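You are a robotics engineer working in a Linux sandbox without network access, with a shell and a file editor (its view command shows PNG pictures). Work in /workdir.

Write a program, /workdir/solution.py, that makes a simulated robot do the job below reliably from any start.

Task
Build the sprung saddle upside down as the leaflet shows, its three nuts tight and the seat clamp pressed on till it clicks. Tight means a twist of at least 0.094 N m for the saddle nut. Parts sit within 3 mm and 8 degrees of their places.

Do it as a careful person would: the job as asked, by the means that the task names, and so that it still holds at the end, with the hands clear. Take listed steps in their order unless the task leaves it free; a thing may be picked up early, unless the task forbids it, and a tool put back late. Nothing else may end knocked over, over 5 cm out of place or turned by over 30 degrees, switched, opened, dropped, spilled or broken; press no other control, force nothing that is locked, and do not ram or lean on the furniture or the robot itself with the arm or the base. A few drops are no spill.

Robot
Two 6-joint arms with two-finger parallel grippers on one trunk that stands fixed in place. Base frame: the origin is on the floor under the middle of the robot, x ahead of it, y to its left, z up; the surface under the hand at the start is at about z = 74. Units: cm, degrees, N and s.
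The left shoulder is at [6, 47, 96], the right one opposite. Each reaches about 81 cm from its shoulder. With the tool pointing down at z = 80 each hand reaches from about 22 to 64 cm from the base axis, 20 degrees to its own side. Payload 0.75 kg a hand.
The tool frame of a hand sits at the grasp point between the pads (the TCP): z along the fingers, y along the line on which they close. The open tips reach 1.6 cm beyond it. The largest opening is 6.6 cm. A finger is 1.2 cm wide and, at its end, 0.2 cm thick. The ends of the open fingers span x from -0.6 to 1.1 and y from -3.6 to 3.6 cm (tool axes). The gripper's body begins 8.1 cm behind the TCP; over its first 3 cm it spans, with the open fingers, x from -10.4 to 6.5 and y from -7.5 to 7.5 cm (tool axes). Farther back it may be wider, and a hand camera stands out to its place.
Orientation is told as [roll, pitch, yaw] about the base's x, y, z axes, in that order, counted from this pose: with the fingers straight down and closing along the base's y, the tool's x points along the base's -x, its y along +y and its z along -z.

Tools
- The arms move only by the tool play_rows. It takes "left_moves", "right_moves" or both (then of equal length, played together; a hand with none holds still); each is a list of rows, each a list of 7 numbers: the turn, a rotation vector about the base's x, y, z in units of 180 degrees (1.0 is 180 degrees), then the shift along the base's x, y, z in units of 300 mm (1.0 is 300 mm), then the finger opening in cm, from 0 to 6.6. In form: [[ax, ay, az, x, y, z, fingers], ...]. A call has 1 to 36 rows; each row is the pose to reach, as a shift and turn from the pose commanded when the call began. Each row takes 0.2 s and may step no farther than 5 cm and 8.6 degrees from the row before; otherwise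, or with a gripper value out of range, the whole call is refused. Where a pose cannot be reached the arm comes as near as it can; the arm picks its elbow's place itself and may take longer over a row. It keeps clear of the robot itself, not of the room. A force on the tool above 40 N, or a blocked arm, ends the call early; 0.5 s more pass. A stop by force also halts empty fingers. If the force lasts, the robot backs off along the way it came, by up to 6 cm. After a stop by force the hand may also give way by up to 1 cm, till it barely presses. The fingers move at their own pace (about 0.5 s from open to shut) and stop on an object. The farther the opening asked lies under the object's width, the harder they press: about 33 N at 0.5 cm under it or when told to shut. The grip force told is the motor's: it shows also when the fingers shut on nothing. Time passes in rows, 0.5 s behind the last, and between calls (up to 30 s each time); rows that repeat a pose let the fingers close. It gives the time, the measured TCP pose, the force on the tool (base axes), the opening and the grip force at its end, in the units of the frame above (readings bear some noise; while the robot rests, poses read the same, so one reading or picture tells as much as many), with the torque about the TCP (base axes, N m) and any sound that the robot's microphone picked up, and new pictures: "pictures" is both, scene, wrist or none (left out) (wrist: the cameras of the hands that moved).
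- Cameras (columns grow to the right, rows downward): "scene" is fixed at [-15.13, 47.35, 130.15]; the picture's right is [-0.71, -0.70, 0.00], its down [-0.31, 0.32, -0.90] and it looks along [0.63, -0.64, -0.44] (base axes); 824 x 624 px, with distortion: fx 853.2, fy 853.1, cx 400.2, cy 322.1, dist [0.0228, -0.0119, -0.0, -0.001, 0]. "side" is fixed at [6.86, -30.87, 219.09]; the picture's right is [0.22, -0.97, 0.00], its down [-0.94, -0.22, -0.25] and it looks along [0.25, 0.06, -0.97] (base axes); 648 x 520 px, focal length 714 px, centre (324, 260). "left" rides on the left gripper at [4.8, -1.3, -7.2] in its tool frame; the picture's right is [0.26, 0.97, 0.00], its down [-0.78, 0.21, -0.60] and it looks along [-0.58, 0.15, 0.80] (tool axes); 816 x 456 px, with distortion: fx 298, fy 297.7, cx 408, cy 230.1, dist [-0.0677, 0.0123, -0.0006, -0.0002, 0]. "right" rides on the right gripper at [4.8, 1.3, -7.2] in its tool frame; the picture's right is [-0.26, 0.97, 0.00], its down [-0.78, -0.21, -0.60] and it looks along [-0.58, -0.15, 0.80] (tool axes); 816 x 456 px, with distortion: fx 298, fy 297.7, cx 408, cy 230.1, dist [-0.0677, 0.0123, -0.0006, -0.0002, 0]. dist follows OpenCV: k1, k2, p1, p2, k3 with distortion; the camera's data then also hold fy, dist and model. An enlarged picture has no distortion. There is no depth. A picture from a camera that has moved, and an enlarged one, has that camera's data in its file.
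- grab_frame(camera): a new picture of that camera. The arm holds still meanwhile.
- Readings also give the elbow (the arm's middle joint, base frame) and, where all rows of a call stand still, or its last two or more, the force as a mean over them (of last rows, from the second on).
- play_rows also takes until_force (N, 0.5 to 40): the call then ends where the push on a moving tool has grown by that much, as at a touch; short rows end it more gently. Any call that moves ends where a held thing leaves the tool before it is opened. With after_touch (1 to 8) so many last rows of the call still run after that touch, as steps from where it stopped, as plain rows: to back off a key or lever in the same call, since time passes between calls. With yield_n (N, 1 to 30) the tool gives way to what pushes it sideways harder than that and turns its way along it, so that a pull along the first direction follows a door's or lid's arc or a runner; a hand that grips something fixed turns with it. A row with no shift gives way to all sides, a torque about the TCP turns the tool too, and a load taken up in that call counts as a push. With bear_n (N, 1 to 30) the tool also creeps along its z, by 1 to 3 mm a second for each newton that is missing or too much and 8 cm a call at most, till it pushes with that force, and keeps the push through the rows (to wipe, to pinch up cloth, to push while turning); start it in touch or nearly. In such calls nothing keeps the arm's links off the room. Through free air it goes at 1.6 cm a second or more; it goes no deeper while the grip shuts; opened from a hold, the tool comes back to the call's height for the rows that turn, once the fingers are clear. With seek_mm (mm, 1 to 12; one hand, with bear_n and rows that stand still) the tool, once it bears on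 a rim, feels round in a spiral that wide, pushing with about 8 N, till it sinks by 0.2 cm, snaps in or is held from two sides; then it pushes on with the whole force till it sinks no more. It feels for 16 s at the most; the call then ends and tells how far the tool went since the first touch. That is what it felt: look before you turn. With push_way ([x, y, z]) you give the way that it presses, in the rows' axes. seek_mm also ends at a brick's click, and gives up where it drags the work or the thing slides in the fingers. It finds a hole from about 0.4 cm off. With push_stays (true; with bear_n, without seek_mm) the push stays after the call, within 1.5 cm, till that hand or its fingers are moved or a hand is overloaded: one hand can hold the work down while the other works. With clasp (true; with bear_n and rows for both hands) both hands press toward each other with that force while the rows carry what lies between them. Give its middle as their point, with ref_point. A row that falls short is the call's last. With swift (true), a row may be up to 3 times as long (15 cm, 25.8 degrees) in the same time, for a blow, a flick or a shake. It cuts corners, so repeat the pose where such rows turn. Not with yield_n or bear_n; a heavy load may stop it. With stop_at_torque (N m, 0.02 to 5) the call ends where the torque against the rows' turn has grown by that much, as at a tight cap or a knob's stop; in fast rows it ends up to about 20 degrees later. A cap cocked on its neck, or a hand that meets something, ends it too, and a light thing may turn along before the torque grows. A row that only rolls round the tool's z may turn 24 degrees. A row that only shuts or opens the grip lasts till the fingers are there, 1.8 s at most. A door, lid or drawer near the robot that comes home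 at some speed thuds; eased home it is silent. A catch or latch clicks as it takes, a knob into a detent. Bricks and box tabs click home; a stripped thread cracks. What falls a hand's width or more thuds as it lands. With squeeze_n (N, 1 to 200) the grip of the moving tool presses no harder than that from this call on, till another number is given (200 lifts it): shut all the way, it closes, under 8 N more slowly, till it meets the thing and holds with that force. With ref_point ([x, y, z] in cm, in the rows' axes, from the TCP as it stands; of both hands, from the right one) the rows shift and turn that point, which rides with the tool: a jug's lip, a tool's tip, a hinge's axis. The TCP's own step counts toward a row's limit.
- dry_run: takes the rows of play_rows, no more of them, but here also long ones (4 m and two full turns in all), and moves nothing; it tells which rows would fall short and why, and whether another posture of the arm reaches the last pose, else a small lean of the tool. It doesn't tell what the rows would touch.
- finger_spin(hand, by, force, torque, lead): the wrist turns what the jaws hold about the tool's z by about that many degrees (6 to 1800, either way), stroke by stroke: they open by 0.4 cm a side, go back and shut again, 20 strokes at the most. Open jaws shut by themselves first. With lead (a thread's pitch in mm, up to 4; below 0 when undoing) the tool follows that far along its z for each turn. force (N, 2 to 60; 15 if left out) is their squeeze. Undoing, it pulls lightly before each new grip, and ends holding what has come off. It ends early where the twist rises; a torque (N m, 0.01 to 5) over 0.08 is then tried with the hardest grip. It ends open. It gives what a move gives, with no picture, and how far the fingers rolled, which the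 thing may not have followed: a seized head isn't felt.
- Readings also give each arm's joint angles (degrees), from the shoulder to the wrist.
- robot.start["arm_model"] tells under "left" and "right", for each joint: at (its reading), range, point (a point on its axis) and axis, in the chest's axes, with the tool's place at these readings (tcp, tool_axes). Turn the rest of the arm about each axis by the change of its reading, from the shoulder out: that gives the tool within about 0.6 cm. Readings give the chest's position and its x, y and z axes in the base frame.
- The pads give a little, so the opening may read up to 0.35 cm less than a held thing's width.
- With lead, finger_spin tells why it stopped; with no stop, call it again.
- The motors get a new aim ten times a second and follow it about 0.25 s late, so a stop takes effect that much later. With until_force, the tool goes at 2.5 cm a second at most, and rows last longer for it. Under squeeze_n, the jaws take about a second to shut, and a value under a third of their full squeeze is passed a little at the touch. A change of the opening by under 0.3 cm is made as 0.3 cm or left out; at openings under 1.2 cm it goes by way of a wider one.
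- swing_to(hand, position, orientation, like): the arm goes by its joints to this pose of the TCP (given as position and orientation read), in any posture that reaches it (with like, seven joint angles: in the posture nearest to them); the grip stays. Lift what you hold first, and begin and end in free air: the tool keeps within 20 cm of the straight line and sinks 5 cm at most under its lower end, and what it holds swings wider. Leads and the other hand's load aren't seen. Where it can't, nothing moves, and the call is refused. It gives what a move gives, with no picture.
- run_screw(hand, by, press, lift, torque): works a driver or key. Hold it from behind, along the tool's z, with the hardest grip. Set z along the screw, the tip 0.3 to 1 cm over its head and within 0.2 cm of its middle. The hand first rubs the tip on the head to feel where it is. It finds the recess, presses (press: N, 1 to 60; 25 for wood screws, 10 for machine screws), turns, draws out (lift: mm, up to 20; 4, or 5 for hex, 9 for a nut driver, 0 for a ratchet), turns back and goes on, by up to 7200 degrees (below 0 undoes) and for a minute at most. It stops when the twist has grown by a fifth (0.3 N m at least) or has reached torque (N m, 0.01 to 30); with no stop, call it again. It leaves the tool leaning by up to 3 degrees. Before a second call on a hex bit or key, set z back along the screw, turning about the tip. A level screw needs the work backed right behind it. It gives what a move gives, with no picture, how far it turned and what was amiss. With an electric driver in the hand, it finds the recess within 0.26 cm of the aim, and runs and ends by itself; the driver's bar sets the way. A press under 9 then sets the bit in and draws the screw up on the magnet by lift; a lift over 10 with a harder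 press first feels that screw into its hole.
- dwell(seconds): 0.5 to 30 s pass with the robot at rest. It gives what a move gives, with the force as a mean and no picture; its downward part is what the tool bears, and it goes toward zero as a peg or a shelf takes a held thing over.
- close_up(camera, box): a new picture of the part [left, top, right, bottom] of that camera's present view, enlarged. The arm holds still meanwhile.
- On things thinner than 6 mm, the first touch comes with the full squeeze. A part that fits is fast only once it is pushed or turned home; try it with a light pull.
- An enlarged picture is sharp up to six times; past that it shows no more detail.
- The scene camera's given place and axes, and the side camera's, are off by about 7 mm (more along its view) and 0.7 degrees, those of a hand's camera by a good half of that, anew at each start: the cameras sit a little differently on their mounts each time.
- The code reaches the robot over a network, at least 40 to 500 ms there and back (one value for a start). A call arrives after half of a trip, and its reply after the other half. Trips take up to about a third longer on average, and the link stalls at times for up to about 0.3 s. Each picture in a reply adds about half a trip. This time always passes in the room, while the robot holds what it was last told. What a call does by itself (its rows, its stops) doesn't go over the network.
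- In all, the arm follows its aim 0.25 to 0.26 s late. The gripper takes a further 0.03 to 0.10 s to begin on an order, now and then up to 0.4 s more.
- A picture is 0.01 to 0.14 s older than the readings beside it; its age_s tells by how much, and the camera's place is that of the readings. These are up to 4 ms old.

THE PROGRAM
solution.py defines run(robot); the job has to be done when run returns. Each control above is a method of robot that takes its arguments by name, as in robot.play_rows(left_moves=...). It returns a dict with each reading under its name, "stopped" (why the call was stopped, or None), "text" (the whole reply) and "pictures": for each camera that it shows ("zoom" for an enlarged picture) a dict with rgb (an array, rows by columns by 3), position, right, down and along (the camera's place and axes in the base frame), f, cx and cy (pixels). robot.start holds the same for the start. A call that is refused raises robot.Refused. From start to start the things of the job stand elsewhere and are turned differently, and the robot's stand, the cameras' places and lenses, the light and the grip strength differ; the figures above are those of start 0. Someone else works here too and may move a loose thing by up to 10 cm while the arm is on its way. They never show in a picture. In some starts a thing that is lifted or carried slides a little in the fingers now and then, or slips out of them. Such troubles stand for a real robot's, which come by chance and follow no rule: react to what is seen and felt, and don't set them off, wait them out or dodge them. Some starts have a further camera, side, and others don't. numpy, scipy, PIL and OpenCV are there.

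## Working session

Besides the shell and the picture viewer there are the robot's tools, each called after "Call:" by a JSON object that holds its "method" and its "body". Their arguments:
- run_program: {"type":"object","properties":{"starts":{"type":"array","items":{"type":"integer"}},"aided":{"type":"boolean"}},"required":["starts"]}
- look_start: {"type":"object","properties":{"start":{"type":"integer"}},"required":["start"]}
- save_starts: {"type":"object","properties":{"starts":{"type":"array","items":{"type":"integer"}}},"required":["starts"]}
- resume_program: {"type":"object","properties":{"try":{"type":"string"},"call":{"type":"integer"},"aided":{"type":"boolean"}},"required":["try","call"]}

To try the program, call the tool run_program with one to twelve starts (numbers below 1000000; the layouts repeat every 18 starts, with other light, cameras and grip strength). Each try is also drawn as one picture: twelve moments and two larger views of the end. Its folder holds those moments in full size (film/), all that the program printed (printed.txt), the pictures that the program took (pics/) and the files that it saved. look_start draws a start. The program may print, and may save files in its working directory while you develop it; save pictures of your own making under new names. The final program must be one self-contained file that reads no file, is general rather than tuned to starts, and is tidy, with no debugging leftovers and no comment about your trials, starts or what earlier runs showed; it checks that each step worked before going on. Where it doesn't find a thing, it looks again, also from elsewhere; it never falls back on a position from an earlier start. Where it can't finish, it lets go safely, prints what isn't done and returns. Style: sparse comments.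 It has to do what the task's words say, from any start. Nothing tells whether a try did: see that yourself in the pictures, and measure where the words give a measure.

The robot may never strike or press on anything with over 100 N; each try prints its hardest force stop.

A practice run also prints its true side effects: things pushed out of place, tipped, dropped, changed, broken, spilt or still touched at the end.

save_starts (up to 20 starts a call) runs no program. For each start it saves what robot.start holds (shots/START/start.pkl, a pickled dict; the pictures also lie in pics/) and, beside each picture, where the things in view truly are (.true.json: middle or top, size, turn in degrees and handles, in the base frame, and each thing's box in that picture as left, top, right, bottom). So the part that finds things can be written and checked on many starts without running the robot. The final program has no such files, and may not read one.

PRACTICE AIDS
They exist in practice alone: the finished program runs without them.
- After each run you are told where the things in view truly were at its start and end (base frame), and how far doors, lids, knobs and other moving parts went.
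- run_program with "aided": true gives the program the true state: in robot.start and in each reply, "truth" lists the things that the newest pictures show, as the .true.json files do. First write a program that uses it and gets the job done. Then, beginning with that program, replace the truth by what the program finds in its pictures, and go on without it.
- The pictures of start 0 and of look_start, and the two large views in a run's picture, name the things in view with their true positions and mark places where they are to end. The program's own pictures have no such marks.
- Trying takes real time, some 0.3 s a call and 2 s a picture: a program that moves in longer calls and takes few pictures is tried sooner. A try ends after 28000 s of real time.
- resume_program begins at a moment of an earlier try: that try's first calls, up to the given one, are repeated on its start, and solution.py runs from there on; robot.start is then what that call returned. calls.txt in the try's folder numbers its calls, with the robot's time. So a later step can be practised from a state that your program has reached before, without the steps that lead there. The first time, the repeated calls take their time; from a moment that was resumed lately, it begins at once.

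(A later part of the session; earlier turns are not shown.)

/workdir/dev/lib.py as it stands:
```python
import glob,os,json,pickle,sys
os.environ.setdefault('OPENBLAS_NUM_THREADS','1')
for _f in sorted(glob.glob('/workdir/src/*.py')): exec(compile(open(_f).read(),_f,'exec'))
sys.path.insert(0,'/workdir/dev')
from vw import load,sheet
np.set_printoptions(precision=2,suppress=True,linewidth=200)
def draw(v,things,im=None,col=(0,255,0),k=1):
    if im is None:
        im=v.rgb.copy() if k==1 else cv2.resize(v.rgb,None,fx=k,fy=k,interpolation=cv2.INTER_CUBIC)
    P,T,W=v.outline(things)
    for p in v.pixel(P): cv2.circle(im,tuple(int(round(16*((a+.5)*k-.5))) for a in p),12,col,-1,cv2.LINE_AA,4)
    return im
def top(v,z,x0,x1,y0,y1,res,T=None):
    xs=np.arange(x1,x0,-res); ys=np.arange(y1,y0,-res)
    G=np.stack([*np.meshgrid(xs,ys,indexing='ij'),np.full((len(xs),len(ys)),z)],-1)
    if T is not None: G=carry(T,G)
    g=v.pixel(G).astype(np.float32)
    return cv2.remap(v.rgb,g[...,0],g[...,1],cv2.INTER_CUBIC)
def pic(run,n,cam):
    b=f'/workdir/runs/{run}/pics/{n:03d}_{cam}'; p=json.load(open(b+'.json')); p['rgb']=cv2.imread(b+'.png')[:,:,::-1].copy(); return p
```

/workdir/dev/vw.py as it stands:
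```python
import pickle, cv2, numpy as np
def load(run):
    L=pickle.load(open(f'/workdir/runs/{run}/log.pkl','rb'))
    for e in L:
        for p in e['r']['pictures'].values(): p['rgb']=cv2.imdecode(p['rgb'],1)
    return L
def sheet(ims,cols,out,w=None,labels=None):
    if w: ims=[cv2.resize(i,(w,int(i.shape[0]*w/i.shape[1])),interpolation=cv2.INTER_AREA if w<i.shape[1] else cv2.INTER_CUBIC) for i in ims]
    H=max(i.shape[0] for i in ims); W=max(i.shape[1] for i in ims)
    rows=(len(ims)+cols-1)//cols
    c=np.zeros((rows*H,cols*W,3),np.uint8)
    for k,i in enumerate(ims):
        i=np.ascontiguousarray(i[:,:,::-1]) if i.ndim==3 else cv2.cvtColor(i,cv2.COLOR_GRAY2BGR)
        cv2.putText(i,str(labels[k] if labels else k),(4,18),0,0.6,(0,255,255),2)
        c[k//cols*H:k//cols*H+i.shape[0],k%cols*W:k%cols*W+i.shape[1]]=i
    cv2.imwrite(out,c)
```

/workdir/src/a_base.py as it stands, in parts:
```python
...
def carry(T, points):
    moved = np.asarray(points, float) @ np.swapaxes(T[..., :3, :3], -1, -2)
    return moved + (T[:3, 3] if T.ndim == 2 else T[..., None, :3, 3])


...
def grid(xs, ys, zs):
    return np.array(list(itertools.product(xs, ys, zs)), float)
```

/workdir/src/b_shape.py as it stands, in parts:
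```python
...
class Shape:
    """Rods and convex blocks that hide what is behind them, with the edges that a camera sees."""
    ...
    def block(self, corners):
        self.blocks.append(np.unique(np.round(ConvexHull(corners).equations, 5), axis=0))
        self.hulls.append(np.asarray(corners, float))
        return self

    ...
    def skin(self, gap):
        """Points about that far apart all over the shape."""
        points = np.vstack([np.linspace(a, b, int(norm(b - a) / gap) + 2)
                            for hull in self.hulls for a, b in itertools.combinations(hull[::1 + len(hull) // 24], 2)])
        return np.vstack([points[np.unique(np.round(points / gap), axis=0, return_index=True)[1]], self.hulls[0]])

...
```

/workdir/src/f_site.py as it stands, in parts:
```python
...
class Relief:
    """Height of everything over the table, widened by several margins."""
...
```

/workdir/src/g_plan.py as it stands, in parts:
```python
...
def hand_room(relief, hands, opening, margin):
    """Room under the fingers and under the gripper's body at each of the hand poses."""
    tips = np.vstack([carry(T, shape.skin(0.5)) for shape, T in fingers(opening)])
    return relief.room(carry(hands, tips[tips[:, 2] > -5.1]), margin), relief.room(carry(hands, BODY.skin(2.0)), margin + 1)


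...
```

```bash
cd /workdir; cat > dev/g1.py <<'E'
from lib import *
import re,collections
D=pickle.load(open('/workdir/runs/018_start4/dry.pkl','rb'))
print(collections.Counter(re.sub(r'[-\d.]+','#',t)[:40].split('(')[0][:26]+'|'+(re.findall(r'row \d+: ([^;]*)',t) or [''])[0] for s,T,t in D).most_common(12))
bad=np.array([bool(re.search(r'7 \(',t)) for s,T,t in D]); first=[int((re.findall(r'row (\d+)',t) or [0])[0]) for s,T,t in D]
ok=np.array(['every row' in t for s,T,t in D]); Ts=np.array([T for s,T,t in D]); print(bad.sum(),ok.sum(),len(D))
for x,z in((17,83.5),(18,83.5),(17,85),(18,85),(19,85),(18,86),(19,86),(20,86),(19,88),(20,88)):
    rel=Relief([(Shape(1.0).block(grid((-20,x),(-70,70),(TABLE,z))),np.eye(4))]); tips,body=hand_room(rel,Ts,4,.2); mine=(tips>0.05)&(body>.4)
    floor=np.minimum(*hand_room(Relief([]),Ts,4,.2))>.4
    print(x,z,'missed',(mine&bad&floor).sum(),'needless',(~mine&ok&floor).sum(),'fine',(mine&ok).sum())
for (s,T,t),m,b in zip(D,mine,bad):
    if m and b: print(s,T[:3,3],T[:3,2],T[:3,0],t[:130])
E
python dev/g1.py
```

```text
[('every row is in reach|', 483), ("left hand would fall short|the arm would meet the robot's body", 149), ("right hand would fall shor|the arm would meet the robot's body", 142), ('right hand would fall shor|joint 6 at its end (1 is at the shoulder)', 55), ('left hand would fall short|joint 6 at its end (1 is at the shoulder)', 53), ('left hand would fall short|the arm is stretched', 5), ('right hand would fall shor|the arm is stretched', 4), ("left hand would fall short|the arm can't take that pose from this posture", 3), ('right hand would fall shor|joint 4 at its end (1 is at the shoulder)', 3), ('left hand would fall short|joint 4 at its end (1 is at the shoulder)', 1), ('left hand would fall short|joint 5 at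 its end (1 is at the shoulder)', 1), ('right hand would fall shor|joint 5, 6 at its end (1 is at the shoulder)', 1)]
414 483 900
17 83.5 missed 86 needless 49 fine 375
18 83.5 missed 63 needless 80 fine 343
17 85 missed 62 needless 90 fine 333
18 85 missed 40 needless 131 fine 292
19 85 missed 28 needless 182 fine 237
18 86 missed 34 needless 158 fine 265
19 86 missed 22 needless 212 fine 207
20 86 missed 17 needless 258 fine 158
19 88 missed 16 needless 235 fine 184
20 88 missed 14 needless 291 fine 124
left [35.11 34.41 78.41] [ 0.29 -0.1  -0.95] [ 0.9  -0.31  0.3 ] left hand would fall short: row 4, 5, 6, 7 (row 4: joint 6 at its end (1 is at the shoulder); short by 0.2 cm and 3.0 degrees; ano
left [29.41  0.35 79.81] [ 0.05 -0.01 -1.  ] [ 0.98 -0.21  0.05] left hand would fall short: row 4, 5, 6, 7 (row 4: joint 6 at its end (1 is at the shoulder); short by 2.7 cm and 48.0 degrees; an
left [35.88 -5.67 78.29] [ 0.36 -0.4  -0.84] [ 0.56 -0.63  0.54] left hand would fall short: row 4, 5, 6, 7 (row 4: joint 6 at its end (1 is at the shoulder); short by 0.8 cm and 11.0 degrees; an
left [25.13 16.42 78.58] [-0.51  0.27 -0.82] [ 0.72 -0.39 -0.57] left hand would fall short: row 4, 5, 6, 7 (row 4: joint 6 at its end (1 is at the shoulder); short by 0.9 cm and 22.0 degrees; an
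left [28.3  34.63 78.14] [-0.19  0.03 -0.98] [ 0.97 -0.16 -0.2 ] left hand would fall short: row 4, 5, 6, 7 (row 4: joint 6 at its end (1 is at the shoulder); short by 0.4 cm and 16.0 degrees; an
left [26.78 25.29 79.59] [-0.42  0.06 -0.9 ] [ 0.9  -0.12 -0.43] left hand would fall short: row 4, 5, 6, 7 (row 4: joint 6 at its end (1 is at the shoulder); short by 0.8 cm and 29.0 degrees; an
left [28.69 14.68 78.66] [-0.37  0.08 -0.93] [ 0.91 -0.19 -0.38] left hand would fall short: row 4, 5, 6, 7 (row 4: joint 6 at its end (1 is at the shoulder); short by 1.5 cm and 35.0 degrees; an
right [28.39 -7.71 76.76] [-0.22 -0.04 -0.97] [ 0.96  0.16 -0.23] right hand would fall short: row 4, 5, 6, 7 (row 4: joint 6 at its end (1 is at the shoulder); short by 2.2 cm and 45.0 degrees; a
right [34.03  0.78 79.92] [ 0.3   0.34 -0.89] [0.58 0.68 0.45] right hand would fall short: row 4, 5, 6, 7 (row 4: joint 6 at its end (1 is at the shoulder); short by 0.6 cm and 9.0 degrees; an
right [26.97 -5.07 80.95] [-0.45 -0.32 -0.84] [ 0.68  0.48 -0.55] right hand would fall short: row 4, 5, 6, 7 (row 4: joint 5, 6 at its end (1 is at the shoulder); short by 1.3 cm and 26.0 degrees
right [ 23.64 -32.27  78.84] [-0.42 -0.09 -0.9 ] [ 0.88  0.2  -0.43] right hand would fall short: row 4, 5, 6, 7 (row 4: joint 6 at its end (1 is at the shoulder); short by 0.5 cm and 19.0 degrees; a
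right [35.16  2.69 79.45] [ 0.18  0.09 -0.98] [0.87 0.45 0.2 ] right hand would fall short: row 4, 5, 6, 7 (row 4: joint 6 at its end (1 is at the shoulder); short by 1.9 cm and 32.0 degrees; a
right [26.82 -1.75 77.24] [-0.38 -0.03 -0.92] [ 0.92  0.07 -0.38] right hand would fall short: row 4, 5, 6, 7 (row 4: joint 6 at its end (1 is at the shoulder); short by 3.0 cm and 54.0 degrees; a
right [32.61  6.89 80.98] [ 0.14  0.02 -0.99] [0.98 0.16 0.14] right hand would fall short: row 4, 5, 6, 7 (row 4: joint 6 at its end (1 is at the shoulder); short by 3.3 cm and 52.0 degrees; a
```

```bash
cd /workdir; cat > dev/g1.py <<'E'
from lib import *
import re
from scipy.optimize import minimize
D=pickle.load(open('/workdir/runs/018_start4/dry.pkl','rb'))
D=[d for d in D if 'every row' in d[2] or ("robot's body" in d[2] and re.search(r'7 \(',d[2]))]
Ts=np.array([T for s,T,t in D]); floor=np.minimum(*hand_room(Relief([]),Ts,4,.2))>.4
D=[d for d,f in zip(D,floor) if f]; Ts=Ts[floor]; bad=np.array(['body' in t for s,T,t in D]); print(len(D),bad.sum())
def dist(P,x,z): d=np.stack([P[...,0]-x,P[...,2]-z],-1); return np.where((d<0).all(-1),d.max(-1),norm(np.maximum(d,0),axis=-1))
P=carry(Ts,BODY.skin(1.0)); 
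for x,z in((17,83.5),(16,83.5),(15,83.5),(15,82),(15,85),(16,82),(14,82),(14,84)):
    d=dist(P,x,z).min(1); th=np.sort(d[bad])[[-1,-3,-8]]; print(x,z,th,[(d[~bad]<t).sum() for t in th])
# capsule model
line=lambda a,b:np.linspace(a,b,12)
def clear(p):
    x,z,r1,b1,r2,r3,r4,c4,r5=p
    return np.min([dist(carry(Ts,line((0,0,-b1),(0,0,-24))),x,z).min(1)-r1,dist(carry(Ts,line((0,-6,-9),(0,6,-9))),x,z).min(1)-r2,
      dist(carry(Ts,line((0,0,-12),(-8,0,-12))),x,z).min(1)-r3,dist(carry(Ts,line((c4,-1.3,-8),(c4,1.3,-8))),x,z).min(1)-r4,dist(carry(Ts,line((0,0,0),(0,0,-8))),x,z).min(1)-r5],0)
loss=lambda p:np.log1p(np.exp(np.where(bad,1,-1)*clear(p)/.3)).sum()
r=minimize(loss,[17,83.5,5,11,3,4,3,5,3],method='Powell'); c=clear(r.x); print(r.x,r.fun,((c<0)!=bad).sum(),np.sort(c[bad])[-8:],np.sort(c[~bad])[:8])
for k in np.argsort(-np.where(bad,c,-c))[:10]: print(bad[k],c[k].round(1),Ts[k,:3,3],Ts[k,:3,2],Ts[k,:3,0],D[k][2][26:100])
E
python dev/g1.py
```

```text
640 230
17 83.5 [5.97 4.6  3.29] [np.int64(345), np.int64(258), np.int64(194)]
16 83.5 [6.87 4.68 3.63] [np.int64(344), np.int64(221), np.int64(163)]
15 83.5 [7.79 5.11 3.97] [np.int64(346), np.int64(202), np.int64(133)]
15 82 [8.45 6.34 5.38] [np.int64(355), np.int64(233), np.int64(178)]
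15 85 [7.19 3.88 2.73] [np.int64(328), np.int64(157), np.int64(94)]
16 82 [7.61 6.17 4.98] [np.int64(355), np.int64(261), np.int64(201)]
14 82 [9.32 6.91 5.76] [np.int64(356), np.int64(220), np.int64(154)]
14 84 [8.58 5.3  4.09] [np.int64(347), np.int64(175), np.int64(101)]
[16.66 86.78  2.   11.66  2.44  2.56 -0.78  7.58  3.98] 108.5859912347388 41 [0.51 0.54 0.61 0.64 0.64 0.99 1.17 1.2 ] [-2.21 -1.16 -0.92 -0.9  -0.81 -0.73 -0.61 -0.61]
False -2.2 [ 25.58 -33.97  80.94] [ 0.43 -0.27 -0.86] [ 0.73 -0.46  0.51] 
True 1.2 [22.03 -8.33 77.43] [-0.27 -0.27 -0.92] [ 0.66  0.65 -0.38] : row 7 (row 7: the arm would meet the robot's body; short by 0.5 cm and 0
True 1.2 [33.9   1.96 79.04] [ 0.63  0.14 -0.77] [0.75 0.17 0.64] : row 7 (row 7: the arm would meet the robot's body; short by 0.4 cm and 0
False -1.2 [26.41 31.57 76.21] [ 0.06  0.01 -1.  ] [0.99 0.12 0.06] 
True 1.0 [ 22.14 -16.8   78.64] [-0.29 -0.36 -0.89] [-0.56 -0.69  0.46] t: row 7 (row 7: the arm would meet the robot's body; short by 0.4 cm and 
False -0.9 [23.8  31.79 78.09] [-0.03  0.17 -0.99] [-0.17  0.97  0.17] 
False -0.9 [ 23.5  -18.7   80.82] [ 0.33  0.24 -0.92] [-0.74 -0.54 -0.4 ] 
False -0.8 [ 24.73 -15.49  78.74] [ 0.08 -0.3  -0.95] [ 0.25 -0.92  0.31] 
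False -0.7 [23.24 19.25 79.3 ] [-0.11  0.62 -0.78] [-0.14  0.76  0.63] 
True 0.6 [21.28 -2.94 76.97] [-0.48 -0.68 -0.55] [ 0.32  0.45 -0.83] : row 7 (row 7: the arm would meet the robot's body; short by 0.5 cm and 0
```

```bash
cd /workdir; cat dev/vw.py; ls runs/010_start14/pics | tr '\n' ' '; python - <<'E'
import sys,glob,cv2; sys.path.insert(0,'dev')
from vw import sheet
ims=[cv2.imread(f'shots/{n}/pics/000_scene.png')[:,:,::-1].copy() for n in range(18)]
sheet(ims,6,'/tmp/a.png',w=320,labels=[str(n) for n in range(18)])
F=[f for r in('010_start14','010_start8','010_start16') for f in sorted(glob.glob(f'runs/{r}/pics/*.png')) if '000_' not in f]
F=[f for r in('010_start14','010_start8') for f in [g for g in F if r in g][2:]]
print(len(F))
sheet([cv2.imread(f)[:,:,::-1].copy() for f in F],4,'/tmp/b.png',w=480,labels=[f[9:-4].replace('/pics','') for f in F])
E
```

```text
import pickle, cv2, numpy as np
def load(run):
    L=pickle.load(open(f'/workdir/runs/{run}/log.pkl','rb'))
    for e in L:
        for p in e['r']['pictures'].values(): p['rgb']=cv2.imdecode(p['rgb'],1)
    return L
def sheet(ims,cols,out,w=None,labels=None):
    if w: ims=[cv2.resize(i,(w,int(i.shape[0]*w/i.shape[1])),interpolation=cv2.INTER_AREA if w<i.shape[1] else cv2.INTER_CUBIC) for i in ims]
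    H=max(i.shape[0] for i in ims); W=max(i.shape[1] for i in ims)
    rows=(len(ims)+cols-1)//cols
    c=np.zeros((rows*H,cols*W,3),np.uint8)
    for k,i in enumerate(ims):
        i=np.ascontiguousarray(i[:,:,::-1]) if i.ndim==3 else cv2.cvtColor(i,cv2.COLOR_GRAY2BGR)
        cv2.putText(i,str(labels[k] if labels else k),(4,18),0,0.6,(0,255,255),2)
        c[k//cols*H:k//cols*H+i.shape[0],k%cols*W:k%cols*W+i.shape[1]]=i
    cv2.imwrite(out,c)
000_left.json 000_left.png 000_right.json 000_right.png 000_scene.json 000_scene.png 000_side.json 000_side.png 007_left.json 007_left.png 009_left.json 009_left.png 012_right.json 012_right.png 014_right.json 014_right.png 017_left.json 017_left.png 020_left.json 020_left.png 023_left.json 023_left.png 025_left.json 025_left.png 030_right.json 030_right.png 033_right.json 033_right.png 036_right.json 036_right.png 038_right.json 038_right.png 21
```

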